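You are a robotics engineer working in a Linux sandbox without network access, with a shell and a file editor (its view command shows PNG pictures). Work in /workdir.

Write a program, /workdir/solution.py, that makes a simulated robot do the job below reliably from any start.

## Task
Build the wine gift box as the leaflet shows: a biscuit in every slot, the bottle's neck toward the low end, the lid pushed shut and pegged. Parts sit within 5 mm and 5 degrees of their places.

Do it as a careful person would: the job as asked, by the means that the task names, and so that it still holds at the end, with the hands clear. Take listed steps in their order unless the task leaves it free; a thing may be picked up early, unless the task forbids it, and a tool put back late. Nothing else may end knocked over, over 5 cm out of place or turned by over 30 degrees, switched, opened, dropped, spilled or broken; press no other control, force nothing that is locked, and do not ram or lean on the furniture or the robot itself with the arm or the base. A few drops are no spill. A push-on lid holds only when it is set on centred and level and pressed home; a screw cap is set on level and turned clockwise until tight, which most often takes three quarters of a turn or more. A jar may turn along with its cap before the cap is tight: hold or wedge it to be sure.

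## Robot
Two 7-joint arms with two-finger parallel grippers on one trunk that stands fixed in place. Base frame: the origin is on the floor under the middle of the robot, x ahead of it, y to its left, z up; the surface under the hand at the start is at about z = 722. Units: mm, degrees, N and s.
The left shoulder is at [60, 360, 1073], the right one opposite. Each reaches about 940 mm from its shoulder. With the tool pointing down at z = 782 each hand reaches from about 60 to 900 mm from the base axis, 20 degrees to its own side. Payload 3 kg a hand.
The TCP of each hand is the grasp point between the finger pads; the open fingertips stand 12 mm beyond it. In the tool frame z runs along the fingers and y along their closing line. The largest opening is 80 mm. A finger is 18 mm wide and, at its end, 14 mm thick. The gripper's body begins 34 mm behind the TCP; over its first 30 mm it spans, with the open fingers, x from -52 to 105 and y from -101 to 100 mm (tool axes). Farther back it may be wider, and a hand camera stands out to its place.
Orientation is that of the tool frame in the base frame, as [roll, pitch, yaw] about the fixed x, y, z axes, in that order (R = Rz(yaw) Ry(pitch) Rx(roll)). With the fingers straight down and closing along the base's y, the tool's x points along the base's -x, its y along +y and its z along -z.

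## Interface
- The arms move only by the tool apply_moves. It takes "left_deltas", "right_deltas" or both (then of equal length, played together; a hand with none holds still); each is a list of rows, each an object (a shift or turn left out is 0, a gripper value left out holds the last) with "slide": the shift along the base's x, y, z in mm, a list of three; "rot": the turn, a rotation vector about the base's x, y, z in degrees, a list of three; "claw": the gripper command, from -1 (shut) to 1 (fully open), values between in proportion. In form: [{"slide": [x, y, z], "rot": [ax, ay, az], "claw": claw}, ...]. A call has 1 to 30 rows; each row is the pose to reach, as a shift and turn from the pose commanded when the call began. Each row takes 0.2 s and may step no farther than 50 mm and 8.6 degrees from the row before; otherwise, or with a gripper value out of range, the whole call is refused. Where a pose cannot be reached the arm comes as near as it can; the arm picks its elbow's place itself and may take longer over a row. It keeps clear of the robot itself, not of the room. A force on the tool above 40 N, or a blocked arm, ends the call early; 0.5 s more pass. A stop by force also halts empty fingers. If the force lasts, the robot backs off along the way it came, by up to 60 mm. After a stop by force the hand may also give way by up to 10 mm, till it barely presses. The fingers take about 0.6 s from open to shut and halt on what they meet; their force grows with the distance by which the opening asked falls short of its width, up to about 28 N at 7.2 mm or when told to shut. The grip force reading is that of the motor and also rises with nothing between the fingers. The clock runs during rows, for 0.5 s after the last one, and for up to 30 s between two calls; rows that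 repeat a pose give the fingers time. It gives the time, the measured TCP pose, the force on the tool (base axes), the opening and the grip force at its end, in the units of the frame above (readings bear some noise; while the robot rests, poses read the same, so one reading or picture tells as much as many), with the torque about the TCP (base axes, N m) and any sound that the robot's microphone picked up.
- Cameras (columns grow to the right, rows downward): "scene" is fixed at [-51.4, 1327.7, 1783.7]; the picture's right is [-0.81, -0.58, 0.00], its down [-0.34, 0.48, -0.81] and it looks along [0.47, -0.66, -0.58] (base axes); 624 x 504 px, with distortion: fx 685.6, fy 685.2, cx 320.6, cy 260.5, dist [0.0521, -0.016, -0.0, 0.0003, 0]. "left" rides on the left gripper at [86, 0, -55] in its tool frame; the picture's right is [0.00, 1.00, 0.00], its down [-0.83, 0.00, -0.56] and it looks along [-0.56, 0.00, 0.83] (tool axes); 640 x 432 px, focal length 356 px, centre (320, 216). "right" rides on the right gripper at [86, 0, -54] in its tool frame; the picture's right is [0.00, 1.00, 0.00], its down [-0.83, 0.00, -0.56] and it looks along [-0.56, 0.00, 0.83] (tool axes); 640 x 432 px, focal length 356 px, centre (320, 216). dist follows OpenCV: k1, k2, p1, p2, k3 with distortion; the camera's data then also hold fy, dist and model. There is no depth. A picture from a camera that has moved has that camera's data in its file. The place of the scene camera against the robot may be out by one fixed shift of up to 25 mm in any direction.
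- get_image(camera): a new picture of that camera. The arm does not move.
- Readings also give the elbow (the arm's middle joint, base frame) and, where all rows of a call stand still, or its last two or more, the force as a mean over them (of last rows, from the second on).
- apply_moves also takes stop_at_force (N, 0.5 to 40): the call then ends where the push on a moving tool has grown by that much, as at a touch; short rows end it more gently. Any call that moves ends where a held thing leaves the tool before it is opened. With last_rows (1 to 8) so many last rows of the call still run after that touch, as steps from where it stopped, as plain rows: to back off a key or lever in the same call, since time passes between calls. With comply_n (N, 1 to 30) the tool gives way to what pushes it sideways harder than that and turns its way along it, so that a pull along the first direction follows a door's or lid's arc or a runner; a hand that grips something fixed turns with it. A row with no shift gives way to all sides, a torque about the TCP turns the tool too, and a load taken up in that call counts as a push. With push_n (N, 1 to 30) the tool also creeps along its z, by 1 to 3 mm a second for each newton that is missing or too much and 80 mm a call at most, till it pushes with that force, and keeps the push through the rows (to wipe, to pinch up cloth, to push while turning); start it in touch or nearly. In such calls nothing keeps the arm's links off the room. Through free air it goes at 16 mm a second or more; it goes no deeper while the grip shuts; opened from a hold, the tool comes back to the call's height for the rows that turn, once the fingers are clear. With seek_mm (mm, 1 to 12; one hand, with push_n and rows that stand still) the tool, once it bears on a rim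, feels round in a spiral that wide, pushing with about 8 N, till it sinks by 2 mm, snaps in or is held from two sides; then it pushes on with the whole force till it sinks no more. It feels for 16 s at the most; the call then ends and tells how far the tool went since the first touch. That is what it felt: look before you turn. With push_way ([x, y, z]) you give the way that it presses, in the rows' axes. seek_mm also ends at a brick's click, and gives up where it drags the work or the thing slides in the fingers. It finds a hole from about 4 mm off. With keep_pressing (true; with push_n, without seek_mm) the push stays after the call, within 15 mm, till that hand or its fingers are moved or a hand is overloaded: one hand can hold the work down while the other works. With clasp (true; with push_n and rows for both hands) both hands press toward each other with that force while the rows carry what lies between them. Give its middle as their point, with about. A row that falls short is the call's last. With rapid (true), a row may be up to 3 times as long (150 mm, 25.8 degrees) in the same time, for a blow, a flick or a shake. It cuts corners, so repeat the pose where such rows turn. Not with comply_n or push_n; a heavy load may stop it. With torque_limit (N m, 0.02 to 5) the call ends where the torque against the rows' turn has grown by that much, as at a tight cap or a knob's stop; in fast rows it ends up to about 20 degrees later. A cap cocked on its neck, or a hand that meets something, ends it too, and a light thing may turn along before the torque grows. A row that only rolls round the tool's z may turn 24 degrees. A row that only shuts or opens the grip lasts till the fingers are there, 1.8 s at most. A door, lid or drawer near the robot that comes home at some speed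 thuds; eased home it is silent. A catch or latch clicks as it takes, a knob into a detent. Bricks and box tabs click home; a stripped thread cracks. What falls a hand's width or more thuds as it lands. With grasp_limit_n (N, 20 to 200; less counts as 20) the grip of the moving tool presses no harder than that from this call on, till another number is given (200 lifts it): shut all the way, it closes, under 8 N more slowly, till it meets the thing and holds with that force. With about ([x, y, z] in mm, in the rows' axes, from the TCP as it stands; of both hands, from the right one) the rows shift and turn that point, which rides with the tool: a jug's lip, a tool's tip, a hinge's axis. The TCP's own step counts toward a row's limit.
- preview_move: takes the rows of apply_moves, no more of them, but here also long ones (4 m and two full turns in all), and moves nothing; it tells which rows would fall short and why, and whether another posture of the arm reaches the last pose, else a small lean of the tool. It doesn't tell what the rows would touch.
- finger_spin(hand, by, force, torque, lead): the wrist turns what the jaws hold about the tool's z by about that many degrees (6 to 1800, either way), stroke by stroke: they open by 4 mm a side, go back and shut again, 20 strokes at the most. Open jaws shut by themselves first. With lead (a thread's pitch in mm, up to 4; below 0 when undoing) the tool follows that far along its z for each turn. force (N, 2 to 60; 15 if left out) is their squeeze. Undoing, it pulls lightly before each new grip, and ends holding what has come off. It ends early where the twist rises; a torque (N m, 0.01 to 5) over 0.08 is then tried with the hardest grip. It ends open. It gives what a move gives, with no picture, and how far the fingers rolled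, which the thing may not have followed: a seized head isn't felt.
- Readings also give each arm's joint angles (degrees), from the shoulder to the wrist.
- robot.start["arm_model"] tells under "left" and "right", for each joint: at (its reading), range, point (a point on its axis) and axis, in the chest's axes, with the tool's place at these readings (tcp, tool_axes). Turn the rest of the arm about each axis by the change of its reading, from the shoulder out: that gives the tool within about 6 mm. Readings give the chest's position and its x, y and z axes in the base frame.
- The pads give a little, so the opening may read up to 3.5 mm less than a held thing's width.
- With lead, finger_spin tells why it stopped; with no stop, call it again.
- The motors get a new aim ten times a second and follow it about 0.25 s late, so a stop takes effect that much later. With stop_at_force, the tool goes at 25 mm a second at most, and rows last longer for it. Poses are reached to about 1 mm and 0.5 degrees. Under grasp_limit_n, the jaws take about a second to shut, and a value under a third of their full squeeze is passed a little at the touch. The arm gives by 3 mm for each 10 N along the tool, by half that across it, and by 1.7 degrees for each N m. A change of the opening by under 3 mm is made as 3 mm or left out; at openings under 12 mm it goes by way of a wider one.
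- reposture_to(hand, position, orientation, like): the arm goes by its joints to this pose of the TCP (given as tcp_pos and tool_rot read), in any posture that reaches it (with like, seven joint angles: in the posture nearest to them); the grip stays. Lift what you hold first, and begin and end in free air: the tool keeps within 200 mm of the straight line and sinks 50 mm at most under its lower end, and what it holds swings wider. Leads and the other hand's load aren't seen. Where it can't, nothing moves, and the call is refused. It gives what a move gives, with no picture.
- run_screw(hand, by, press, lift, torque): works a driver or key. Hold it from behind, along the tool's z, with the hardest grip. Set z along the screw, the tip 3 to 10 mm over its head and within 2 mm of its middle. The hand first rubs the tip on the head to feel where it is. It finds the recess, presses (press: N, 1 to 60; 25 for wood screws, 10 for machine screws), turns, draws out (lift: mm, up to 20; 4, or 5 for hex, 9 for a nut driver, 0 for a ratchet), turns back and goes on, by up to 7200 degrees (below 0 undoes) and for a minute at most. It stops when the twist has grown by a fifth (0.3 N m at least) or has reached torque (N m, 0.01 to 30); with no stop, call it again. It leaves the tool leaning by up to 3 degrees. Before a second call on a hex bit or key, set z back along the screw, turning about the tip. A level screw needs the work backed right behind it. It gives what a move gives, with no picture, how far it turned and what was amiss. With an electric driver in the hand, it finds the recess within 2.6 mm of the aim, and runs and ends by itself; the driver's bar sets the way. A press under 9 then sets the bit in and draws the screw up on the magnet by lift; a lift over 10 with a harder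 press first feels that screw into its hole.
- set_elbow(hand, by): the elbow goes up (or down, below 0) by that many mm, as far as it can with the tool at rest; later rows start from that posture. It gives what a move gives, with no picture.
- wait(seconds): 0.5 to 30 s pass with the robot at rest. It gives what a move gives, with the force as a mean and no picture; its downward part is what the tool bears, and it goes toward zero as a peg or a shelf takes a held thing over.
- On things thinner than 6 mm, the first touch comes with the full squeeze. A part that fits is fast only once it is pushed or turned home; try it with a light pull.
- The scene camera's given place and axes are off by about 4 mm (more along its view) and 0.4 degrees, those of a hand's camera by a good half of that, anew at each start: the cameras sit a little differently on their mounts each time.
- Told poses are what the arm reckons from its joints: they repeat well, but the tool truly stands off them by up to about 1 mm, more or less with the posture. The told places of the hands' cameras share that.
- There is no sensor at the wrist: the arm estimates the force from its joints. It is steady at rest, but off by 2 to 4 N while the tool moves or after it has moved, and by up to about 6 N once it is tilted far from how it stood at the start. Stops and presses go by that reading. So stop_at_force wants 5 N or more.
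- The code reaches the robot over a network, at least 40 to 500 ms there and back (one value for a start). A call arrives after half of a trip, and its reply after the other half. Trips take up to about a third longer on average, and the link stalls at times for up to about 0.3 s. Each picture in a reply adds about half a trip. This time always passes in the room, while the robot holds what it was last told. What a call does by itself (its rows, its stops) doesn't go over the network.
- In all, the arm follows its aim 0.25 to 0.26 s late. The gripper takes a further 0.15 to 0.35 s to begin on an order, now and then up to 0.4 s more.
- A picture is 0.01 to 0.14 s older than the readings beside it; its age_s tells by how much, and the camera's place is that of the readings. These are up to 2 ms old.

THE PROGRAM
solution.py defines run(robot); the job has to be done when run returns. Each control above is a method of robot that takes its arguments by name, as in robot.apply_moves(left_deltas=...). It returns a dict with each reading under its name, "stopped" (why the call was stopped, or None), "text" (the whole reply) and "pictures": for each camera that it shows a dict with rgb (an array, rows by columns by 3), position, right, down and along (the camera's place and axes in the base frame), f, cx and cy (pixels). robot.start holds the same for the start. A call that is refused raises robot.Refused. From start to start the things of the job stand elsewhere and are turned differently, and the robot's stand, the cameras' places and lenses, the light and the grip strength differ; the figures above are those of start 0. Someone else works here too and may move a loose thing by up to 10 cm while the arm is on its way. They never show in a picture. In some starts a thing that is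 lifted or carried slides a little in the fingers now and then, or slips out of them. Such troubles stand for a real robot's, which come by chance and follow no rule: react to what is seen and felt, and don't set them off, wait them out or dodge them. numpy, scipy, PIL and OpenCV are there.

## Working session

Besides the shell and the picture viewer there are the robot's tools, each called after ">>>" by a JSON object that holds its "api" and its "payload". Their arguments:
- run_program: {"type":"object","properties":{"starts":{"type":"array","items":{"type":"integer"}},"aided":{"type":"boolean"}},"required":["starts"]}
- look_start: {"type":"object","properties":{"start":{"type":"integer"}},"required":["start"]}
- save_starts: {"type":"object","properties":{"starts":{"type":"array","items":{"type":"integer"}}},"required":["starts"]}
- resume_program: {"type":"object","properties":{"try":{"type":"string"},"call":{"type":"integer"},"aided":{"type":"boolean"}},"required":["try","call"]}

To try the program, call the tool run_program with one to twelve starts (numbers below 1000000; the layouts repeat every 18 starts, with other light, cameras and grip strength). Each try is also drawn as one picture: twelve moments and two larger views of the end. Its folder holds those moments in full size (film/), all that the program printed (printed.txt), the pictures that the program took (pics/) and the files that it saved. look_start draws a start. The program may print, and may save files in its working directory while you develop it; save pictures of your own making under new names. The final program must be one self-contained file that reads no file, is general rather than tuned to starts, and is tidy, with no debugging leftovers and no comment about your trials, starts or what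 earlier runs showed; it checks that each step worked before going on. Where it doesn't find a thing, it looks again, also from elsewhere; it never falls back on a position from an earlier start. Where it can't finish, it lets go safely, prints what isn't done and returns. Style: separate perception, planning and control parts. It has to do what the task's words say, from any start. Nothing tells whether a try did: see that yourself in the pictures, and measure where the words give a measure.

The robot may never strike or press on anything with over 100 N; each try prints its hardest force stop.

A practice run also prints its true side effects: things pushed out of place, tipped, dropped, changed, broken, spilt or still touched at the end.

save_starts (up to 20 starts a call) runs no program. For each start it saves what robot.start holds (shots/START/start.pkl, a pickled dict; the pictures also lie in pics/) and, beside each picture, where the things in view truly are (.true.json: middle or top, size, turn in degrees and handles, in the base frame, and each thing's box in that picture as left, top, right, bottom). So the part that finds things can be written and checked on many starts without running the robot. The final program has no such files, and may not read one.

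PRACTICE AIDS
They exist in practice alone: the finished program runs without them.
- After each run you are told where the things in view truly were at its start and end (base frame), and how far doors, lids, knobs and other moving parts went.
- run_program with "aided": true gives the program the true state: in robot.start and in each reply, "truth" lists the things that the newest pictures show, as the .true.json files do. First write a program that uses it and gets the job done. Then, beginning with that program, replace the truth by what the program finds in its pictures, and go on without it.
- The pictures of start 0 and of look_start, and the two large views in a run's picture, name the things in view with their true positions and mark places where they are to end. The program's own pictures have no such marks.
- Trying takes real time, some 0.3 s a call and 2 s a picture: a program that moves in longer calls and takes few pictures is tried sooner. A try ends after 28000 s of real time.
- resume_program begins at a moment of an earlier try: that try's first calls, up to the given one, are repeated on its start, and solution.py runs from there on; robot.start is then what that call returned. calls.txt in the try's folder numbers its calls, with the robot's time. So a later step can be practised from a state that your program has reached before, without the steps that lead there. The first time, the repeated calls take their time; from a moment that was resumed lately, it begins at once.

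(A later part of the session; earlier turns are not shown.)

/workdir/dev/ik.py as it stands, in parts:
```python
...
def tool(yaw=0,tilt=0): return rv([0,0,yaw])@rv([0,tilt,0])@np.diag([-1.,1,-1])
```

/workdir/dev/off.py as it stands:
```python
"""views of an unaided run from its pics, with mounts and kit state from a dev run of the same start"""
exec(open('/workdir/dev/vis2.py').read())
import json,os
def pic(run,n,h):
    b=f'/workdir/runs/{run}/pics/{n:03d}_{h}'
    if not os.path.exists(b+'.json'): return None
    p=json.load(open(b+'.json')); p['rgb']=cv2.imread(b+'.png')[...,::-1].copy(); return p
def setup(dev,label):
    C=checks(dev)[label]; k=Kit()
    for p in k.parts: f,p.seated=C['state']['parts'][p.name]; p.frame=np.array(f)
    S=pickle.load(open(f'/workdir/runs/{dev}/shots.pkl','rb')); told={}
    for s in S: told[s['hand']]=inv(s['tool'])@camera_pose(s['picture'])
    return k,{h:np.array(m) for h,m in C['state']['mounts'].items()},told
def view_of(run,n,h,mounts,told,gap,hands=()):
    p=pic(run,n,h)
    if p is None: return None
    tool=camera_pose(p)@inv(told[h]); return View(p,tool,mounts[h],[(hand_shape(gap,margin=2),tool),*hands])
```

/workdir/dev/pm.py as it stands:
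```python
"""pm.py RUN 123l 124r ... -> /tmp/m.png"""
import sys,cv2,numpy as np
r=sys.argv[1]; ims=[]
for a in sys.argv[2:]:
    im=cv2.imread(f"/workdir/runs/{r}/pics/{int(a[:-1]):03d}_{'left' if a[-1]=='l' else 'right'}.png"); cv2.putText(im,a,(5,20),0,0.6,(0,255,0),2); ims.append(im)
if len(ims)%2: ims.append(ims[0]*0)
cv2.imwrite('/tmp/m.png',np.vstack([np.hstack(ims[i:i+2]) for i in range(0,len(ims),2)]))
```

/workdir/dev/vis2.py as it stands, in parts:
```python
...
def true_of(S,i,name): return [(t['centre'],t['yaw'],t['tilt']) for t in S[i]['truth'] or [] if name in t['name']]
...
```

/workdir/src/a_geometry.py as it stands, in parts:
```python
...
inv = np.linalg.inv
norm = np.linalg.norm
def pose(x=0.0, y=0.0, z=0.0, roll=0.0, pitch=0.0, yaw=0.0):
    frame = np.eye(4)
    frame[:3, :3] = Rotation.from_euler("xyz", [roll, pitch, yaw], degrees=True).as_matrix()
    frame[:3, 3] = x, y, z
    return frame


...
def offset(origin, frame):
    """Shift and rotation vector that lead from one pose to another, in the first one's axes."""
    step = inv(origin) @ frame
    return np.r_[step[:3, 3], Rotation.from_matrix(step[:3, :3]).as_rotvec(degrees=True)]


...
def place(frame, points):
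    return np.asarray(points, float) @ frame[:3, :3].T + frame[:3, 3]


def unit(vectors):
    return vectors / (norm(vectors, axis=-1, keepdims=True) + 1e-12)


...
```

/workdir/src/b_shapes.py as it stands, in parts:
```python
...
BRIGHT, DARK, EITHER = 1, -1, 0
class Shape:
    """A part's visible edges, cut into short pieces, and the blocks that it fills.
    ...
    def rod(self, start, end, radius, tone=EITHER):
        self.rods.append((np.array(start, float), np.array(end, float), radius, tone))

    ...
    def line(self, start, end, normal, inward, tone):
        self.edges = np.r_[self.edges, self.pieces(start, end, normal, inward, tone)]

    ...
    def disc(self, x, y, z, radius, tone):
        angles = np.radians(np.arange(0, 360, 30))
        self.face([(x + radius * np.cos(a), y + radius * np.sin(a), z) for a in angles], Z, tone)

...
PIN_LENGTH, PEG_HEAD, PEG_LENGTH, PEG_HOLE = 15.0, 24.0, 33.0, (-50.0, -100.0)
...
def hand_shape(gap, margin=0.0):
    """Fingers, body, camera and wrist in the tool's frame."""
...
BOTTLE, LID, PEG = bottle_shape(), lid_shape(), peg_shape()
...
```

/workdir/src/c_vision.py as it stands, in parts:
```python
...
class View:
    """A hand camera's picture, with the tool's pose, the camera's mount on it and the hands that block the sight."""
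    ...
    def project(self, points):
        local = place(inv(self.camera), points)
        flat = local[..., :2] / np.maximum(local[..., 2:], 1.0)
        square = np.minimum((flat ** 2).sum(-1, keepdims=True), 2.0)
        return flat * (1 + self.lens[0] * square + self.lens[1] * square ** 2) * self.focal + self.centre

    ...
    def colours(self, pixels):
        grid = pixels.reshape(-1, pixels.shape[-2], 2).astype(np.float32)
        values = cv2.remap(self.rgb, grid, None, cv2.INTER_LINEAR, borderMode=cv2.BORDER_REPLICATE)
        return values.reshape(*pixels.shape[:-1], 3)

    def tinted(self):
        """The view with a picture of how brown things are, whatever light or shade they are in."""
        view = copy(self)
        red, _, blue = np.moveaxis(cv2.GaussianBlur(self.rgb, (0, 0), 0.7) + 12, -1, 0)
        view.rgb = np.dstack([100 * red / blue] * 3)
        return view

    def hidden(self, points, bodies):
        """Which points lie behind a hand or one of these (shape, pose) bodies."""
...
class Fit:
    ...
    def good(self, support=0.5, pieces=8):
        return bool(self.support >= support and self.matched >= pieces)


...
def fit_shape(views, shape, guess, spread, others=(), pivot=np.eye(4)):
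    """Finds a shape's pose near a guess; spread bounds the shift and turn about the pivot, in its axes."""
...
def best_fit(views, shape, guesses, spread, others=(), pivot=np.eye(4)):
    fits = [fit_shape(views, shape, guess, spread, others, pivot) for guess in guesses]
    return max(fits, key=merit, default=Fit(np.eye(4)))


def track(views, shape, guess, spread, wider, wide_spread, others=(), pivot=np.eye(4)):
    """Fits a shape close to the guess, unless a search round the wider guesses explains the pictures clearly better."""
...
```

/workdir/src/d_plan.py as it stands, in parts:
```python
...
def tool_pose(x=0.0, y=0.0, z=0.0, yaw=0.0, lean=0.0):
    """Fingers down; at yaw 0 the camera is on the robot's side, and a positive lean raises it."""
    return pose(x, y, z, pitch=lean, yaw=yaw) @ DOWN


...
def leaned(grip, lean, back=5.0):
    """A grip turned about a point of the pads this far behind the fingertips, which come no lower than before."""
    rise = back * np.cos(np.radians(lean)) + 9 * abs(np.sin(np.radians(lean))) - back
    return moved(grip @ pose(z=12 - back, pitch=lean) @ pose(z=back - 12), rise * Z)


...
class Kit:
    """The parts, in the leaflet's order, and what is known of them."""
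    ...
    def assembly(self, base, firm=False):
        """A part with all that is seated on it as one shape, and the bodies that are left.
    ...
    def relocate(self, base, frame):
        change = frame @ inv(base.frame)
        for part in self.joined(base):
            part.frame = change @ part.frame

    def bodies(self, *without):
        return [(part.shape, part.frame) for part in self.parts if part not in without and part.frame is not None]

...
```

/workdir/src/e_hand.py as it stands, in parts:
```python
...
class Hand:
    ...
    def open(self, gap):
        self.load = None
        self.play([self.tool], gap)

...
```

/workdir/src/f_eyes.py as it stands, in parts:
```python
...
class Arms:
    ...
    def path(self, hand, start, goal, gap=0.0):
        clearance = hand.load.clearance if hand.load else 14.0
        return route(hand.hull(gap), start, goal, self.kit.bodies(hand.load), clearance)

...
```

View /tmp/m.png

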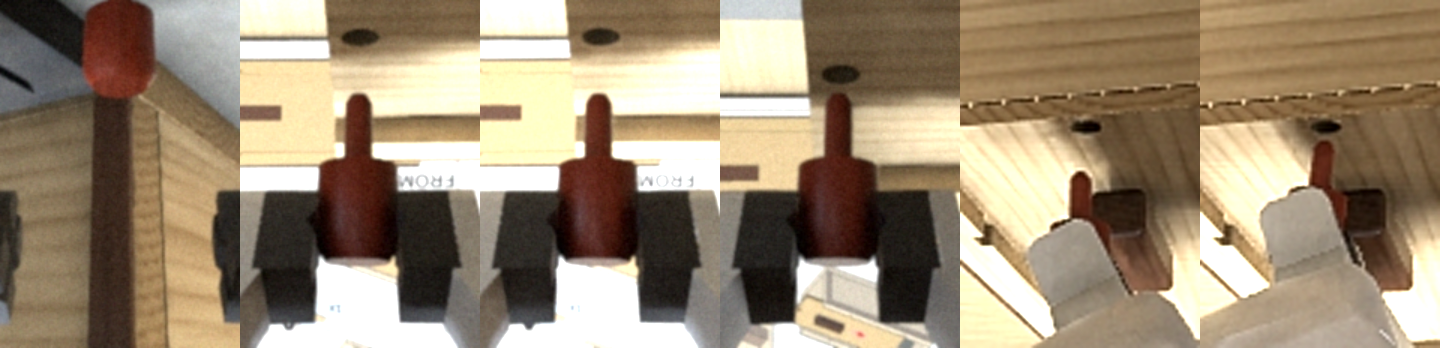

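```bash
cd /workdir && cat > /tmp/peg1.py <<'E'
exec(open('/workdir/dev/off.py').read())
import builtins
def show(*a): pass
k,mounts,told=setup('037_start107','peg')
r='036_start107'
hold0=inv(leaned(k.peg.stance.grip,-25))
def reddened(self):
    view=copy(self); red,green,_=np.moveaxis(cv2.GaussianBlur(self.rgb,(0,0),0.7)+12,-1,0); view.rgb=np.dstack([100*red/green]*3); return view
def views_at(n):
    vl=view_of(r,n,'left',mounts,told,14); vr=view_of(r,n+1,'right',mounts,told,80,hands=vl.hands)
    whole,others=k.assembly(k.bottom)
    for v in (vl,vr):
        fit=fit_shape([v],whole,k.bottom.frame,(3.5,3.5,3.5,.6,.6,.6),others)
        if v is vl: k.relocate(k.bottom,fit_shape([v],whole,k.bottom.frame,(5,5,1.5,0,0,2),others).frame)
        else: v.mount=inv(v.tool)@k.bottom.frame@inv(fit.frame)@v.camera
    return vl,vr
if __name__=='__main__':
  ims=[]
  for n in (567,571,575,579,583,586,590,595):
    vl,vr=views_at(n); others=k.bodies(k.peg); pads=inv(hold0); fr=vl.tool@hold0
    out=[]
    for name,vs in (('plain',[vl,vr]),('tint',[vl.tinted(),vr.tinted()]),('red',[reddened(vl),reddened(vr)])):
        close=fit_shape(vs,PEG,fr,(3,0,3,0,4,0),others,pads)
        wide=best_fit(vs,PEG,[vl.tool@pose(pitch=p)@hold0 for p in (0,-8,8,-16,16)],(12,0,14,0,5,0),others,pads)
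        out.append(name+' '+' / '.join('%5.1f %5.1f %5.1f %2.0f/%d'%(*offset(vl.tool,f.frame@pads)[[0,2,4]],f.matched,f.visible) for f in (close,wide)))
    print(n,' | '.join(out))
    ims.append(np.hstack([cv2.resize(reddened(vl).rgb[230:400,285:355],None,fx=1.2,fy=1.2),cv2.resize(reddened(vr).rgb[150:235,290:360],None,fx=2.4,fy=2.4)]))
  cv2.imwrite('/tmp/m.png',np.clip((np.vstack([np.hstack(ims[:4]),np.hstack(ims[4:])])-80)*1.8,0,255).astype(np.uint8))
E
python3 /tmp/peg1.py
```

```text
567 plain  -0.4   0.2  -0.3  6/7 /   3.5  -0.4  -7.5 18/22 | tint   0.1  -0.0   0.1  3/7 /   6.4   1.1 -14.2 10/24 | red   0.2  -0.1   0.2  3/7 /   4.2   1.3  -7.0  8/23
571 plain  -0.2   0.1  -0.2  6/8 /   3.2  -0.2  -6.9 14/22 | tint  -0.3   0.1  -0.3  6/8 /  -3.1   2.6   7.7  7/10 | red  -0.3   0.1  -0.3  4/7 /   3.4   1.8  -6.5 12/23
575 plain  -0.0   0.0  -0.4  7/9 /   2.7  -1.4  -6.5 12/22 | tint   0.1  -0.0   0.1  6/9 /   3.2  -1.4  -7.7 11/22 | red  -0.4   0.2  -0.3  7/9 /   3.9   1.6  -7.7 13/24
579 plain  -0.4   0.2  -0.4  7/8 /   3.6  -0.2  -8.4 16/22 | tint  -0.2   0.1  -0.2  6/9 /  -3.3   2.8   7.6  7/10 | red  -0.1   0.1  -0.2  6/9 /   7.4   0.8 -15.2 11/23
583 plain  -0.3   0.2  -0.3  3/3 /  -3.1   2.6   7.7  5/5 | tint  -0.5   0.2  -0.5  2/3 /   2.1   2.6  -8.3  6/13 | red  -0.6   0.3  -0.5  2/3 /   3.3   3.1 -16.3  6/13
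586 plain  -0.2   0.1  -0.4  7/9 /   2.7   0.0  -6.4 16/22 | tint  -0.5   0.3  -0.4  7/9 /   2.8  -0.9  -7.5 11/21 | red  -0.6   0.3  -0.5  7/9 /  -0.7   0.4  -0.1  6/8
590 plain   0.0  -0.0   0.3  9/9 /  -2.6   2.2   7.3 10/11 | tint   0.1  -0.0   0.2  7/9 /  -2.4   2.0   7.2  8/11 | red  -0.0   0.0   0.1  7/9 /  -2.3   1.9   7.2  8/11
595 plain   0.2  -0.1   0.1  1/6 /   2.1  -2.4  16.0 12/15 | tint  -0.2   0.1  -0.0  2/6 /   4.3  -0.9 -15.5 13/19 | red   0.0   0.0   0.0  1/4 /  -0.9   1.0  -8.2  8/12
```

View /tmp/m.png

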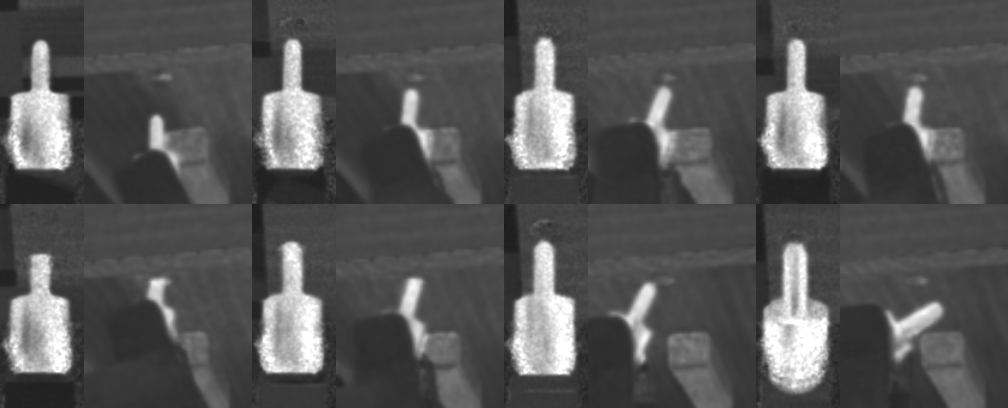

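```bash
cd /workdir && cat > /tmp/peg2.py <<'E'
exec(open('/tmp/peg1.py').read().split("if __name__")[0])
data=[]
def pack(v): return dict(picture=dict(rgb=v.rgb.astype(np.uint8),f=v.focal[0],fy=v.focal[1],cx=v.centre[0]+.5,cy=v.centre[1]+.5,dist=v.lens),tool=v.tool,mount=v.mount)
for n in (567,571,575,579,583,586,590):
    vl,vr=views_at(n); data.append(dict(name=f'u107:{n}',l=pack(vl),r=pack(vr),hands=[(14,vl.tool),(80,vr.tool)],hold=hold0,frames={p.name:p.frame for p in k.parts},tilt=None))
for run in sorted(os.path.basename(p) for p in glob.glob('/workdir/runs/03[017]_*')):
    if not os.path.exists(f'/workdir/runs/{run}/shots.pkl'): continue
    R=Run(run); S=R.S; cnt=0
    for i in range(len(S)-1):
        s=S[i]; pf=s['frames'].get('peg')
        if pf is None or s['hand']!='left' or S[i+1]['hand']!='right' or not 11<s['hands'][0][0]<17: continue
        hold=inv(s['tool'])@pf
        if norm(hold[:3,3])>45: continue
        kk=R.kit(i); vl,vr=R.view(i),R.view(i+1)
        whole,others=kk.assembly(kk.bottom)
        fit=fit_shape([vr],whole,kk.bottom.frame,(3.5,3.5,3.5,.6,.6,.6),others); vr.mount=inv(vr.tool)@kk.bottom.frame@inv(fit.frame)@vr.camera
        t=true_of(S,i,'peg')
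        data.append(dict(name=f'{run}:{i}',l=pack(vl),r=pack(vr),hands=s['hands'],hold=hold,frames={p.name:p.frame for p in kk.parts},tilt=t[0][2] if t else None)); cnt+=1
    del R,S
pickle.dump(data,open('/tmp/pegdata.pkl','wb'))
print(len(data))
print([(d['name'][-10:],round(offset(inv(tool_pose(z=31)),d['hold'])[4]),d['tilt']) for d in data if abs(offset(inv(tool_pose(z=31)),d['hold'])[4])>3 or (d['tilt'] or 0)>2][:60])
E
python3 /tmp/peg2.py | cut -c1-2500
```

```text
106
[('u107:567', 25, None), ('u107:571', 25, None), ('u107:575', 25, None), ('u107:579', 25, None), ('u107:583', 25, None), ('u107:586', 25, None), ('u107:590', 25, None), ('tart69:193', 5, 2), ('tart69:195', 5, 1), ('tart69:197', 7, 2), ('tart69:199', 8, 2), ('tart69:201', 8, 2), ('tart69:203', 8, 1), ('tart69:205', 9, 2), ('tart69:207', 9, 1), ('tart69:209', 9, 2), ('tart69:211', 9, 2), ('tart69:213', 9, 2), ('tart69:215', 9, 1), ('tart69:217', 10, 2), ('tart69:219', 10, 2), ('tart69:221', 10, 2), ('tart69:223', 10, 2), ('tart69:225', 10, 2), ('tart69:227', 10, 2), ('tart69:229', 10, 2), ('tart69:231', 10, 1), ('tart69:233', 10, 2), ('tart69:235', 11, 2), ('tart69:237', 10, 2), ('tart69:239', 10, 1), ('tart69:241', 11, 2), ('tart69:243', 11, 2), ('tart69:245', 11, 2), ('tart69:247', 11, 2), ('tart69:249', 11, 2), ('tart69:251', 11, 2), ('tart69:253', 13, 3), ('tart69:255', 13, 3), ('tart69:257', 13, 3), ('tart69:259', 14, 4), ('tart69:261', 13, 3), ('tart69:263', 13, 2), ('tart69:265', 13, 2), ('tart69:267', 13, 2), ('tart71:146', 25, 0), ('tart71:148', 25, 0), ('tart71:150', 25, 0), ('tart72:139', 25, 1), ('tart72:141', 25, 1), ('tart72:143', 25, 1), ('tart74:147', 25, 0), ('tart74:149', 26, 1), ('tart74:151', 26, 1), ('art107:143', 25, 0), ('art107:145', 25, 0), ('art107:147', 25, 0)]
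```

```bash
cd /workdir && cat > /tmp/peg3.py <<'E'
exec(open('/workdir/dev/vis2.py').read())
def show(*a): pass
data=pickle.load(open('/tmp/pegdata.pkl','rb'))
data=[d for d in data if 'start69' not in d['name'] or int(d['name'].split(':')[1])%16==1]
def reddened(self):
    view=copy(self); red,green,_=np.moveaxis(cv2.GaussianBlur(self.rgb,(0,0),0.7)+12,-1,0); view.rgb=np.dstack([100*red/green]*3); return view
def ring(shape,z,radius,step,inward,tone):
    pts=[np.array([np.cos(a),np.sin(a),0]) for a in np.radians(np.arange(0,361,step))]
    for a,b in zip(pts,pts[1:]): shape.line(radius*a+z*Z,radius*b+z*Z,unit(a+b),inward,tone)
def variant(piece=4.0,tone=EITHER,rings=True,disc=True):
    s=Shape(piece=piece)
    s.rod((0,0,16),(0,0,30),7.9,tone); s.rod((0,0,2),(0,0,14),2.75,tone)
    if disc: s.disc(0,0,33,6.2,EITHER)
    if rings: ring(s,15,8.0,30,Z,tone); ring(s,0.45,1.7,60,Z,tone)
    s.blocks=PEG.blocks; return s
def evaluate(name,shape,conv):
    rows=[]
    for d in data:
        k=Kit()
        for p in k.parts: p.frame=d['frames'][p.name]
        hands=[(hand_shape(g,2),t) for g,t in d['hands']]
        vs=[conv(View(d[h]['picture'],d[h]['tool'],d[h]['mount'],hands)) for h in 'lr']
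        tool=d['l']['tool']; others=k.bodies(k.peg); row=[]; ref=None
        for pert in (pose(),pose(5,0,-3),pose(-4,0,4),pose(pitch=12),pose(pitch=-12),pose(2,0,0,pitch=-20)):
            hold=pert@d['hold']; turned=[tool@pose(pitch=p)@hold for p in (0,-8,8,-16,16)]
            f=track(vs,shape,tool@hold,(3,0,3,0,4,0),turned,(12,0,14,0,5,0),others,inv(hold))
            fr=f.frame if f.good(0.4) else tool@hold
            e=offset(tool@d['hold'],fr); row.append((np.hypot(e[0],e[1]),e[2],norm(e[3:]),f.matched,f.support))
        rows.append(row)
    a=np.array(rows); bad=(a[...,0]>1.5)|(abs(a[...,1])>2.5)|(a[...,2]>4)
    print(f'{name:22s} bad per pert',bad.sum(0),'of',len(a),'| same: tip %.2f dz %.2f+-%.2f turn %.2f matched %.0f min %.0f sup %.2f'%(a[:,0,0].mean(),a[:,0,1].mean(),a[:,0,1].std(),a[:,0,2].mean(),a[:,0,3].mean(),a[:,0,3].min(),a[:,0,4].mean()),[data[i]['name'][-9:] for i in np.nonzero(bad[:,0])[0]][:6],flush=True)
    return a
if __name__=='__main__':
    evaluate('now',PEG,lambda v:v)
    evaluate('rings plain',variant(),lambda v:v)
    evaluate('rings red',variant(tone=BRIGHT),reddened)
    evaluate('rings red 3 nodisc',variant(3.0,BRIGHT,disc=False),reddened)
E
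time python3 /tmp/peg3.py; grep -n -E "attempt peg|short|lid in box" runs/030_start69/log.txt | tail -42 | awk '{$1="";print}' | cut -c1-70 | paste - - | head -14
```

```text
now                    bad per pert [ 1 45 53 32 34 36] of 64 | same: tip 0.23 dz -0.06+-0.19 turn 0.29 matched 13 min 2 sup 0.95 ['art65:163']
rings plain            bad per pert [ 4 32 30 18 19 29] of 64 | same: tip 0.59 dz -0.03+-0.86 turn 0.61 matched 16 min 7 sup 0.94 ['art65:163', 'art69:225', 'art69:241', 'art69:257']
rings red              bad per pert [28 52 55 54 58 63] of 64 | same: tip 1.87 dz -0.65+-1.06 turn 1.31 matched 13 min 4 sup 0.73 ['art62:162', 'art63:151', 'art64:151', 'art65:163', 'art65:165', 'art65:167']
rings red 3 nodisc     bad per pert [ 4 59 59 38 50 58] of 64 | same: tip 0.36 dz 0.22+-0.48 turn 0.57 matched 7 min 2 sup 0.70 ['art65:163', 'art71:146', 'rt105:141', 'rt107:147']
 attempt peg 15.0 1 -0.34 0.43 -5.66 -0.01 0.26 -0.16 -0.7 -5.6 -5.6 -	 short 9.3 lowest 0.0
 attempt peg 15.0 1 0.28 0.43 -5.35 -0.01 0.33 -0.18 -0.3 -5.4 -5.4 0.	 short 9.3 lowest 0.0
 attempt peg 15.0 1 0.16 0.88 -5.5 -0.11 0.02 -0.22 -0.5 -5.6 -5.6 0.2	 short 9.3 lowest 0.0
 attempt peg 15.0 1 -1.22 0.59 -5.5 -0.1 0.3 -0.26 -0.5 -5.7 -5.6 -0.5	 short 9.7 lowest 0.0
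 attempt peg 15.0 1 -0.02 0.25 -5.5 0.01 0.04 0.15 -0.5 -5.4 -5.4 0.51	 short 9.9 lowest 0.0
 attempt peg 15.0 1 -0.51 1.25 -5.46 -0.19 0.09 0.21 -0.5 -5.6 -5.6 -0	 short 9.6 lowest 0.0
 attempt peg 15.0 1 -0.3 -0.65 -4.99 0.01 -0.38 0.12 0.0 -5.0 -5.1 -0.	 short 9.5 lowest 0.0
 attempt peg 15.0 1 0.77 0.76 -5.47 0.01 -0.26 0.12 -0.5 -5.6 -5.6 0.7	 short 9.9 lowest 0.0
 attempt peg 15.0 1 -1.23 0.51 -5.63 -0.09 0.13 0.11 -0.6 -5.8 -5.8 -0	 short 9.7 lowest 0.0
 attempt peg 15.0 1 0.48 -0.2 -5.51 -0.09 0.13 0.11 -0.5 -5.6 -5.6 0.3	 short 9.7 lowest 0.0
 attempt peg 15.0 1 0.05 1.05 -5.31 -0.18 -0.12 0.18 -0.3 -5.4 -5.4 0.	 short 9.6 lowest 0.0
 attempt peg 15.0 1 -1.17 -0.55 -5.27 -0.19 0.02 0.08 -0.3 -5.4 -5.4 -	 short 9.3 lowest 0.0
 attempt peg 15.0 1 0.53 -0.45 -4.96 -0.19 0.3 0.08 0.0 -5.1 -5.0 0.95	 short 9.9 lowest 0.0
 attempt peg 15.0 1 -1.34 0.67 -5.92 0.21 0.1 0.15 -0.9 -6.1 -6.1 -0.5	 short 9.6 lowest 0.0
real	5m31.331s
user	5m30.825s
sys	0m0.616s
```

```bash
cd /workdir && python3 - <<'E'
import glob,collections,re
tab=collections.defaultdict(list)
for f in sorted(glob.glob('runs/03[0127]_*/log.txt')):
    c=collections.Counter()
    for l in open(f):
        w=l.split()
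        if 'attempt' in w and w[w.index('attempt')-1]!='lid':
            i=w.index('attempt'); n=w[i+1]; n='biscuit' if n.startswith('bis') else n
            c[n+'@'+w[i+2]]+=1
        elif 'attempt' in w: c['lid']+=1
    for n,v in c.items(): tab[n].append(v)
for n,v in tab.items(): print(f'{n:18s}',' '.join(map(str,v)))
E
for s in 100 101 102 103 104 105 106 107 108 109 110 111; do echo -n "$s:$(wc -l < runs/036_start$s/calls.txt) "; done; echo; grep -E "lid in box|crept" runs/030_start69/log.txt | tail -8 | cut -c1-120; tail -12 runs/030_start69/log.txt | cut -c1-150
```

```text
biscuit@12.5       6 6 6 6 6 6 6 6 7 6 6 6 6 6 7 6 2 6 4 6 6
far_side@10.5      4 1 1 1 1 1 1 1 1 1 1 1 1 1 1 1 1 1 1 1
near_side@10.5     1 1 1 6 1 1 1 1 1 1 1 1 1 4 1 1 1 1 2
tall_end@90.0      1 1 1 1 1 1 1 1 1 1 1 1 1 1 1 1 1 1 1
tall_end@10.5      1 1 1 1 1 1 1 1 1 1 1 1 1 1 1 1 2 1 1
low_end@90.0       1 1 1 1 1 1 1 1 1 1 1 1 1 1 1 1 1 1 1
low_end@10.5       1 1 1 1 1 1 1 1 1 1 1 1 1 1 1 1 1 1 1
body_yoke@90.0     1 1 1 1 1 1 1 1 1 1 1 1 1 1 1 1 1 1 1
body_yoke@75.3     1 1 1 1 1 1 1 1 1 1 1 1 1 1 1 1 1 1 1
neck_yoke@90.0     1 1 1 1 1 1 1 1 1 1 1 1 1 1 1 1 1 1 1
neck_yoke@75.3     1 1 1 1 1 1 1 1 1 1 1 1 1 1 1 1 2 1 1
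bottle@78          1 1 1 1 1 1 1 1 1 1 1 1 1 1 1 1 1 1 1
lid                1 1 1 1 1 1 5 1 1 1 1 1 1 1 1 1 1 1 1
peg@15.0           1 1 1 1 1 1 23 1 1 1 2 1 1 1 1 1 1 1 1
100:545 101:514 102:548 103:523 104:513 105:895 106:535 107:653 108:558 109:431 110:531 111:527 
   lid in box [153.39  -0.91  -0.47   0.15  -0.71   0.14]
   lid in box [ 2.6  -0.79  0.04  0.   -0.    0.04]
   crept [3.31 2.19]
   lid in box [-4.52 -0.03  0.   -0.    0.   -0.1 ]
   lid in box [-8.17  0.95 -4.49 -0.02  0.4   0.29]
   lid in box [-8.17  0.95 -4.49 -0.02  0.4   0.29]
   lid in box [ 3.87  1.29  0.   -0.    0.    0.09]
   lid in box [ 1.43  1.32  0.01 -0.   -0.    0.1 ]
   fit bottom [-1.52  0.52  0.53  0.   -0.    0.02] doubt [0.07 0.18 0.12 0.   0.   0.07] 75/126
   truth (778, 152, 743, -89, 0)
   fit bottom [-1.58  0.15  0.85 -0.   -0.    0.1 ] doubt [0.07 0.14 0.1  0.   0.   0.06] 73/126
   truth (778, 152, 743, -89, 0)
#880 picture 270 right
   fit register [ 0.28  0.05 -0.17  0.03  0.14 -0.04] doubt [0.36 0.27 0.22 0.13 0.1  0.08] 150/304
   fit seated peg [-1.07 -0.02  0.38  0.04 -0.12 -0.  ] doubt [0.28 0.18 0.27 0.36 0.39 0.  ] 22/38
   truth (778, 39, 830, 12, 17)
#881 t1595.2 r n12 [-261.93 -176.3    37.28] [-30.86  22.32 -46.52]   -> [ 479.8 -300.8 1000.4] lag [-0.2 -0.8  0.4] [ 179.9   -0.1 -150.2] F [ 2.1 -0
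== peg at call 881 t=1590.3 real 2564
>> The box is built.
#882 t1599.7 l n17 [-298.39  382.12  100.98] [ 0.77 14.25 -0.22]   -> [480.2 420.1 999. ] lag [ 0.2  0.1 -1. ] [-179.9    0.   179.9] F [-2.2 -1.3  2.
```

```bash
cd /workdir && cat runs/036_start109/printed.txt | cut -c1-160; ls runs/036_start109/pics | grep left.png | tail -24 | tr '\n' ' '; cat dev/x_drop.py; cat dev/debug.py | head -70
```

```text
Trying again: the biscuit 6 slipped out of the fingers.
Trying again: the neck yoke slipped out of the fingers.
Trying again: there is no way to take the neck yoke.
Trying again: there is no way to take the neck yoke.
Trying again: there is no way to take the neck yoke.
Trying again: there is no way to take the neck yoke.
Trying again: there is no way to take the neck yoke.
Stopped: the neck yoke could not be put in its place. Not done: neck yoke, bottle, start lid, shut lid, peg, last check.
375_left.png 380_left.png 389_left.png 392_left.png 396_left.png 400_left.png 404_left.png 409_left.png 415_left.png 420_left.png 430_left.png 434_left.png 438_left.png 441_left.png 444_left.png 449_left.png 452_left.png 455_left.png 459_left.png 462_left.png 466_left.png 470_left.png 473_left.png 476_left.png import zlib as _z
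_PLAN = {}
_jinit = Job.__init__
def _init(job, robot):
    global STOP
    rng = np.random.default_rng(_z.crc32(np.asarray(robot.start['pictures']['left']['rgb']).tobytes()))
    names, STOP = _GROUPS[rng.integers(len(_GROUPS))]
    for n in names: _PLAN.setdefault(n, []).append(round(rng.uniform(*_WHEN), 1))
    say('plan', _PLAN); _jinit(job, robot)
Job.__init__ = _init
_play = Hand.play
_close = Hand.close_on
def _close_on(h, part, grip):
    r = _close(h, part, grip)
    h.left_s = _PLAN[part.name].pop(0) if r and _PLAN.get(part.name) and not getattr(h, 'just', None) is part else None
    h.just = None
    return r
Hand.close_on = _close_on
def _dplay(h, frames, gap=None, **o):
    p = h.load
    if p and getattr(h, 'left_s', None) is not None and not o:
        k = max(int(h.left_s / 0.2), 0)
        if k < len(frames):
            h.left_s = None; h.just = p
            rows = h.rows(frames[:k + 4]); rows[k]['claw'] = (p.width + 5) / 40 - 1
            h.note(h.robot.apply_moves(**{h.name + '_deltas': rows})); h.tool = h.actual
            log('   DROP', p.name, v6(p.frame))
            return _play(h, [h.tool], 0.0)
        h.left_s -= 0.2 * len(frames) + 0.5
    return _play(h, frames, gap, **o)
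Hand.play = _dplay
_WHEN=(1.0,5)
_GROUPS=[(['near side','tall end','bottle','peg'],None),(['far side','body yoke','lid','peg'],None),(['low end','neck yoke','bottle','peg'],None),(['neck yoke','lid','peg'],None)]
# ---- development harness
import pickle as _pk, time as _time, os as _os
np.set_printoptions(suppress=True, precision=2, linewidth=220)
_S = dict(calls=0, shots=[], quiet=False, t0=_time.time(), checks=[])
import warnings as _w; _w.filterwarnings("ignore", message="Gimbal")
def v6(T): return np.r_[T[:3, 3], Rotation.from_matrix(T[:3, :3]).as_euler('xyz', degrees=True)]
def log(*a):
    with open('log.txt', 'a') as f: print(*a, file=f)
def say(*a):
    log('>>', *a); print(*a)
def trace(h, rows, options):
    r = h.reading; n = h.name; last = rows[-1]
    extra = {k: v for k, v in r.items() if 'sound' in k or 'since' in k}
    log(f"#{_S['calls']} t{r['time']} {n[0]} n{len(rows)}", np.array(last.get('slide', [])), np.array(last.get('rot', [])), rows[0].get('claw', ''), options or '', '->', np.array(r[n + '_tcp_pos']), 'lag', difference(h.tool, h.actual)[:3].round(1), np.array(r[n + '_tool_rot']),
        'F', np.array(r[n + '_wrist_force']), 'T', np.array(r[n + '_torque']), 'gap', r[n + '_finger_gap'], r[n + '_finger_force'], 'q4,7', r[n + '_joint angles'][3], r[n + '_joint angles'][6], r['stopped'] or '', extra or '')
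    if r['stopped'] or 'seek_mm' in options: log('   TEXT', ' | '.join(l for l in r['text'].splitlines() if not l.startswith(('left_', 'right_', 'chest', 'time'))))
def keep(arms, h, picture):
    log(f"#{_S['calls']} picture {len(_S['shots'])}", h.name)
    _S['shots'].append(dict(picture=picture, tool=h.actual, cmd=h.tool, mount=h.mount, gap=h.gap, hands=[(x.gap,x.actual) for x in (arms.left,arms.right)], frames={p.name:p.frame for p in arms.kit.parts}, hand=h.name, call=_S['calls'], truth=_S.get('truth')))
def truth(*names):
    T = [t for t in _S.get('truth') or [] if any(n in t['name'] or (n.isdigit() and 'biscuit' in t['name']) for n in names)]
    if T: log('   truth', *[(*[int(c) for c in t['centre']], int(t['yaw']), t['tilt']) for t in T])
def show(what, fit, ref=None):
    log('   fit', what, v6(fit.frame) if ref is None else offset(ref, fit.frame), f'{fit.matched:.0f}/{fit.visible}')
class _Counted:
    def __init__(s, robot): s._r = robot
    def __getattr__(s, k):
        v = getattr(s._r, k)
        if k in ('start', 'Refused') or not callable(v): return v
        def call(*a, **kw):
            _S['calls'] += 1
            r = v(*a, **kw)
            if k == 'preview_move' and 'short' in r['text']: log('   preview', r['text'][:130])
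            if k == 'get_image':
                _S['truth'] = r.get('truth')
                if len(_S['shots']) == 0: log('keys', list(r))
            return r
        return call
def checkpoint(job, label):
    _S['checks'].append(dict(label=label, call=_S['calls'], state=job_state(job)))
    _pk.dump(_S['checks'], open('checks.pkl', 'wb')); log(f"== {label} at call {_S['calls']} t={job.left.reading['time']} real {_time.time() - _S['t0']:.0f}")
def job_state(job):
    return dict(mounts={h.name: h.mount.tolist() for h in (job.left, job.right)}, parts={p.name: (None if p.frame is None else p.frame.tolist(), p.seated) for p in job.kit.parts})
def restore(job, state):
    for h in (job.left, job.right): h.mount = np.array(state['mounts'][h.name])
    for p in job.kit.parts:
        if p.name in state['parts']:
            f, p.seated = state['parts'][p.name]; p.frame = None if f is None else np.array(f)
class _Stop(BaseException): pass
_steps = Job.steps
def _dev_steps(job):
    st = [(l.replace(' ', '_'), f) for l, f in _steps(job)]
    if RESUME:
        restore(job, RESUME['state']); st = st[[s[0] for s in st].index(RESUME['label']) + 1:]
    def wrap(l, f):
        def g():
            f(); checkpoint(job, l)
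            if l == STOP: raise _Stop
        return g
    return [(l, wrap(l, f)) for l, f in st]
Job.steps = _dev_steps
def dev_run(robot, body):
    if RESUME:
        _S['calls'] = RESUME['call']
        r = robot.wait(seconds=0.5); st = dict(r); st['arm_model'] = RESUME['arm_model']
        st['pictures'] = {n: robot.get_image(camera=n)['pictures'][n] for n in ('left', 'right')}
        _S['calls'] += 3
    c = _Counted(robot)
    if RESUME: c.start = st
    try: body(c)
```

```bash
cd /workdir && python3 dev/pm.py 036_start109 415l 430l 434l 438l
```

```text
(no output)
```

View /tmp/m.png

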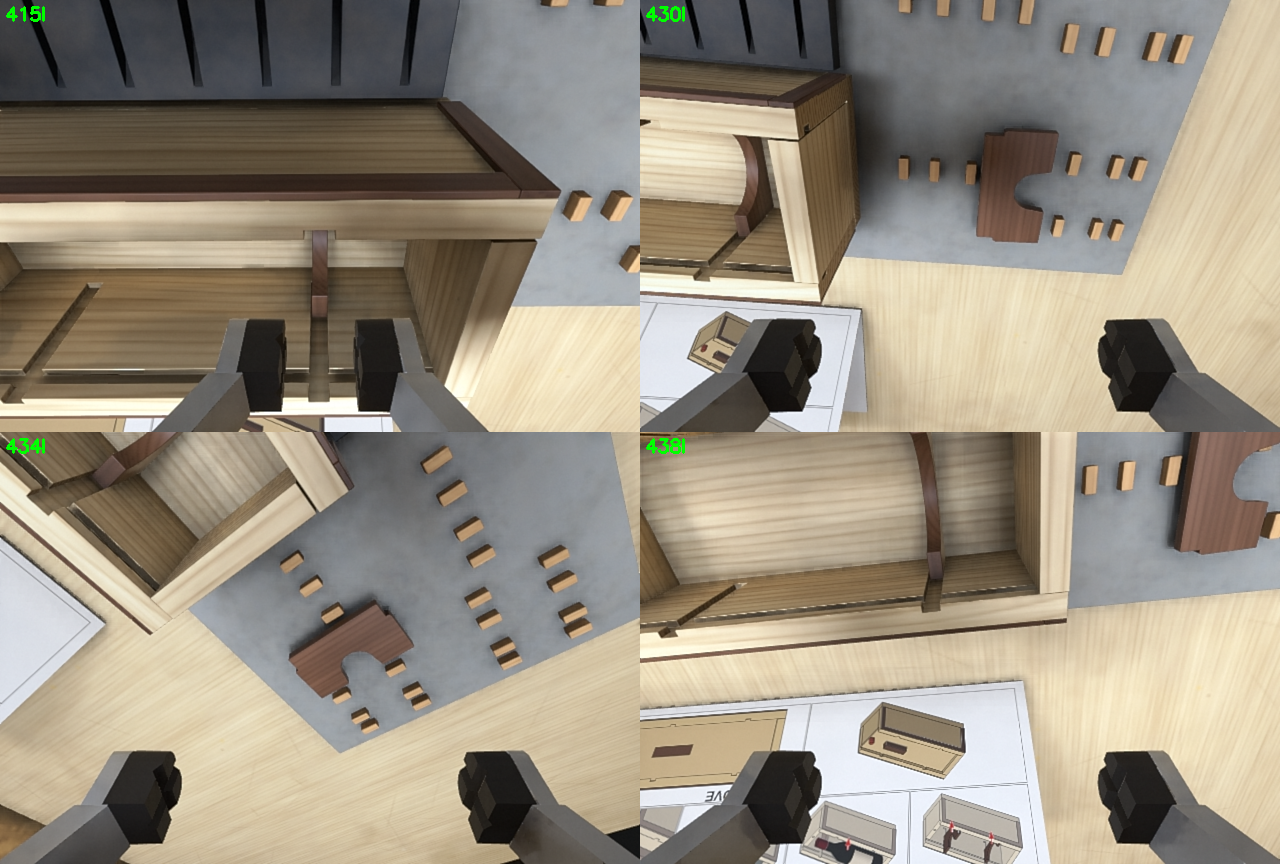

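View /workdir/start0/pics/000_scene.png

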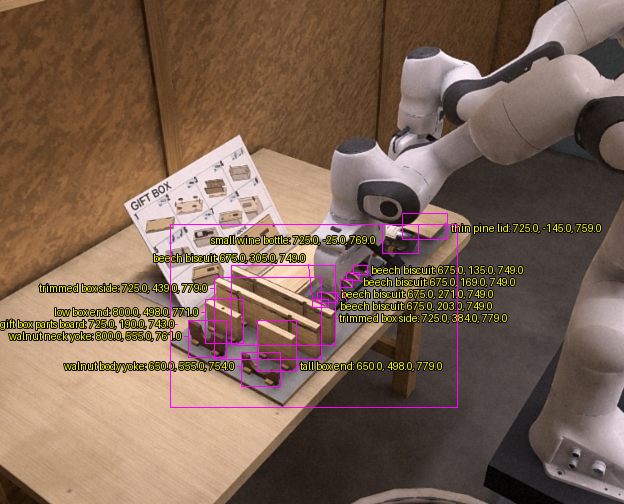

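```bash
cd /workdir && for r in 030_start68 030_start70 025_start29; do echo == $r; grep -E "DROP|>>" runs/$r/log.txt | head -4 | cut -c1-140; grep -A6 -m1 ">> Trying" runs/$r/log.txt | grep -E "truth" | head -1; grep "truth" runs/$r/log.txt | tail -1 | cut -c1-150; done; grep -n -A14 "grip near side" runs/037_start105/log.txt | grep -E "^[0-9]+-#" | head -24 | cut -c1-130
```

```text
== 030_start68
>> plan {'neck yoke': [5.0], 'lid': [4.8], 'peg': [4.0]}
>> Trying again: the biscuit 6 is not seen in its place.
>> Trying again: the near side slipped out of the fingers.
>> Trying again: the near side is not where it was thought to be.
   truth (680, 718, 731, 0, 90) (834, 191, 797, 90, 0)
== 030_start70
>> plan {'near side': [3.4], 'tall end': [4.4], 'bottle': [1.9], 'peg': [1.3]}
   DROP near side [725.66 397.59 863.91   0.1   -0.    -0.3 ]
>> Trying again: the near side slipped out of the fingers.
>> Trying again: there is no way to take the near side.
   truth (726, 409, 775, 0, 41) (725, 449, 780, 0, 15)
== 025_start29
>> Trying again: the far side slipped out of the fingers.
>> Stopped: the bottom was not found. Not done: bottle, start_lid, shut_lid, peg.
   truth (779, 190, 743, -90, 0)
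54-#48 t88.4 l n13 [ 243.31  -35.32 -150.73] [-0.    0.    0.35] -0.012499999999999956  -> [723.7 384.5 849.1] lag [ 0.4 -0.2 -0.2
55-#49 picture 15 left
59-#50 t89.9 l n2 [  1.36  -0.31 -19.23] [ 0.   -0.    0.06]   -> [725.1 384.  829.7] lag [ 0.4 -0.4 -0.3] [ 180.    -0.1 -179.7] 
60-#51 t91.8 l n6 [  0.   0. -16.] [-0. -0.  0.]  {'stop_at_force': 12} -> [724.9 384.2 814. ] lag [ 0.2 -0.2 -0. ] [ 180.    -0.1
61-#52 t93.1 l n1 [0. 0. 0.] [0. 0. 0.] -1.0  -> [724.9 384.2 814. ] lag [ 0.2 -0.2 -0. ] [ 180.    -0.1 -179.8] F [ 0.9 -0.8  0.7
62-#53 t94.2 l n2 [0. 0. 0.] [0. 0. 0.]   -> [725.  384.2 814. ] lag [ 0.3 -0.2 -0. ] [ 179.9   -0.1 -179.8] F [-1.2 -0.6  4.4] T 
63-#54 t96.0 l n6 [ 0.  0. 25.] [0. 0. 0.]   -> [724.6 384.3 839. ] lag [-0.1 -0.1 -0. ] [ 180.    -0.1 -179.7] F [ 2.1 -0.5 -1.5]
64-#55 t102.9 l n30 [-39.46 235.21 103.41] [-0.    0.08 -0.05]   -> [685.7 619.5 942.2] lag [ 0.5 -0.1 -0.3] [-179.9   -0.1 -179.7
65-#56 t106.9 l n17 [  -8.31   49.52 -102.22] [-0.    0.02 -0.01]   -> [677.3 669.2 840.3] lag [0.4 0.1 0.1] [ 180.    -0.1 -179.7
66-#57 t110.2 l n13 [ -0.  -0. -41.] [-0.  0.  0.]  {'stop_at_force': 8} -> [677.5 669.2 801.8] lag [0.6 0.1 2.6] [ 180.     0.  -
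67-#58 t111.9 l n1 [0. 0. 0.] [0. 0. 0.] -0.3125  -> [677.6 669.1 801.8] lag [ 0.7 -0.   2.6] [ 180.     0.  -179.7] F [-0.2 -1.4 
357-#214 t348.5 l n18 [-155.84  478.87  -43.37] [ -0.3    0.36 -90.18] -0.012499999999999956  -> [677.  669.3 837.3] lag [0.1 0.1 
358-#215 picture 53 left
362-#216 t349.9 l n2 [  0.07   0.12 -19.13] [ 0.   -0.    0.01]   -> [677.1 669.1 818.5] lag [ 0.1 -0.2  0.4] [-179.9    0.1 -179.
363-#217 t351.8 l n6 [  0.   0. -16.] [-0. -0.  0.]  {'stop_at_force': 12} -> [676.6 668.8 802.4] lag [-0.4 -0.5  0.3] [-179.9    
364-#218 t353.1 l n1 [0. 0. 0.] [0. 0. 0.] -1.0  -> [676.8 669.  802.6] lag [-0.2 -0.3  0.5] [ 180.     0.1 -179.3] F [-0.8 -0.9  
365-#219 t354.1 l n2 [0. 0. 0.] [0. 0. 0.]   -> [676.8 669.  802.6] lag [-0.2 -0.3  0.5] [ 180.     0.1 -179.3] F [-0.7 -0.9  1.6]
366-#220 t356.0 l n6 [ 0.  0. 25.] [0. 0. 0.]   -> [677.3 669.3 827.6] lag [ 0.3 -0.   0.5] [-179.9    0.1 -179.1] F [-0.6 -2.4 -1
367-#221 t363.1 l n30 [  21.44 -227.38  115.6 ] [ -0.04  -0.04 -42.54]   -> [698.5 441.9 942.8] lag [ 0.1 -0.   0.1] [179.9   0.  
368-#222 t369.8 l n30 [  23.82 -252.64  -61.46] [ -0.04  -0.04 -47.27]   -> [722.  189.  881.6] lag [-0.2 -0.3  0.3] [-179.9    0.
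369-#223 picture 54 left
```

```bash
cd /workdir && cat > /tmp/peg4.py <<'E'
exec(open('/tmp/peg3.py').read().split("if __name__")[0])
def is_red(rgb):
    red, green, blue = np.moveaxis(rgb + 4, -1, 0)
    return (red > 1.45 * green) & (red > green + 25) & (red - green > 0.74 * (red - blue))
def peg_between_pads(view, tool, hold, others, dbg=None):
    axis = np.arange(-60.0, 61)
    points = place(tool, np.stack(np.meshgrid(axis, 0, axis, indexing="ij"), -1).reshape(-1, 3))
    votes = np.where(is_red(view.colours(view.project(points).reshape(121,121,2))).ravel(), 1, ~view.hidden(points, others) * -0.7).reshape(121, 121)
    if dbg is not None: dbg.append(votes)
    profile = np.array([hold[:3, 3] + z * hold[:3, 2] + x * np.cross(Y, hold[:3, 2]) for z in range(34) for x in range(-8, 9)
                        if abs(x) < 3 or z >= PIN_LENGTH])
    best = []
    for pitch in range(-72, 73, 3):
        cells = np.round(place(pose(pitch=pitch), profile)[:, ::2]).astype(int) + 60 - 15
        score = sum(votes[i:i + 31, j:j + 31] for i, j in cells)
        x, z = np.unravel_index(score.argmax(), score.shape)
        best.append((score.max(), x - 15, z - 15, pitch))
    s, x, z, pitch = max(best)
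    return pose(x, 0, z, pitch=pitch) @ hold, s
out=[];dbg=[]
for d in data:
    k=Kit()
    for p in k.parts: p.frame=d['frames'][p.name]
    hands=[(hand_shape(g,2),t) for g,t in d['hands']]
    v=View(d['r']['picture'],d['r']['tool'],d['r']['mount'],hands)
    h,s=peg_between_pads(v,d['l']['tool'],d['hold'],k.bodies(k.peg),dbg)
    e=offset(d['hold'],h); out.append('%s %.1f %.1f %.0f s%.0f'%(d['name'][-7:],np.hypot(e[0],e[1]),e[2],norm(e[3:]),s))
print(' | '.join(out))
ims=[cv2.resize(((x[30:90,40:110].T+1)*127).astype(np.uint8),None,fx=1.6,fy=1.6,interpolation=cv2.INTER_NEAREST) for x in dbg]
cv2.imwrite('/tmp/m.png',np.vstack([np.hstack(ims[i:i+16]) for i in range(0,64,16)]))
E
python3 /tmp/peg4.py | fold -w 230
```

```text
107:567 0.8 1.1 6 s22 | 107:571 0.9 0.3 3 s44 | 107:575 0.5 1.3 0 s78 | 107:579 0.0 0.0 0 s60 | 107:583 0.9 8.7 30 s19 | 107:586 0.4 -0.9 0 s78 | 107:590 0.4 -0.6 3 s97 | t62:162 0.0 3.0 0 s33 | t62:164 1.1 1.9 15 s21 | t62:166 14
.9 21.3 36 s0 | t63:151 1.0 2.0 0 s57 | t63:153 0.6 1.0 3 s40 | t63:155 3.3 6.1 6 s7 | t64:151 0.6 2.0 3 s44 | t64:153 0.6 2.0 3 s33 | t64:155 8.6 24.2 45 s5 | t65:163 2.1 1.5 9 s16 | t65:165 0.2 8.4 12 s2 | t65:167 13.1 24.4 42 s
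0 | t66:153 1.0 3.0 0 s33 | t66:155 1.6 2.7 18 s22 | t66:157 0.7 -2.0 3 s13 | t67:151 0.0 2.0 0 s36 | t67:153 1.6 3.0 3 s20 | t67:155 15.0 23.3 42 s0 | t69:177 3.9 -0.6 18 s15 | t69:193 2.5 -4.6 9 s25 | t69:209 1.1 -0.6 6 s18 | t6
9:225 0.8 1.0 9 s11 | t69:241 5.1 -1.5 30 s14 | t69:257 3.9 2.7 18 s6 | t71:146 0.3 5.4 0 s16 | t71:148 1.2 4.3 6 s4 | t71:150 12.7 25.7 51 s0 | t72:139 0.8 2.6 3 s17 | t72:141 0.5 2.1 3 s18 | t72:143 12.4 24.3 48 s0 | t73:139 0.4
 2.7 12 s24 | t73:141 0.0 1.9 15 s11 | t73:143 15.3 23.3 42 s0 | t74:147 0.8 4.8 3 s15 | t74:149 0.4 4.8 6 s10 | t74:151 12.8 26.1 54 s0 | t75:139 1.0 3.0 0 s34 | t75:141 0.6 2.0 3 s20 | t75:143 0.5 8.0 3 s9 | t76:141 0.6 -1.0 3 s
88 | t76:143 0.6 2.1 3 s54 | t76:145 3.4 6.1 6 s28 | t77:157 1.0 0.0 0 s53 | t77:159 0.6 2.0 3 s33 | t77:161 1.4 7.2 6 s1 | t78:139 0.7 1.2 6 s32 | t78:141 1.6 2.1 3 s20 | t78:143 15.8 23.2 42 s0 | t80:139 0.6 0.0 3 s70 | t80:141 
0.6 1.0 3 s65 | t80:143 5.4 15.0 15 s4 | 105:139 1.5 1.7 12 s24 | 105:141 0.6 2.0 3 s33 | 105:143 15.5 22.1 39 s0 | 107:143 0.5 1.3 0 s31 | 107:145 0.3 2.5 6 s18 | 107:147 13.3 25.4 51 s0
```

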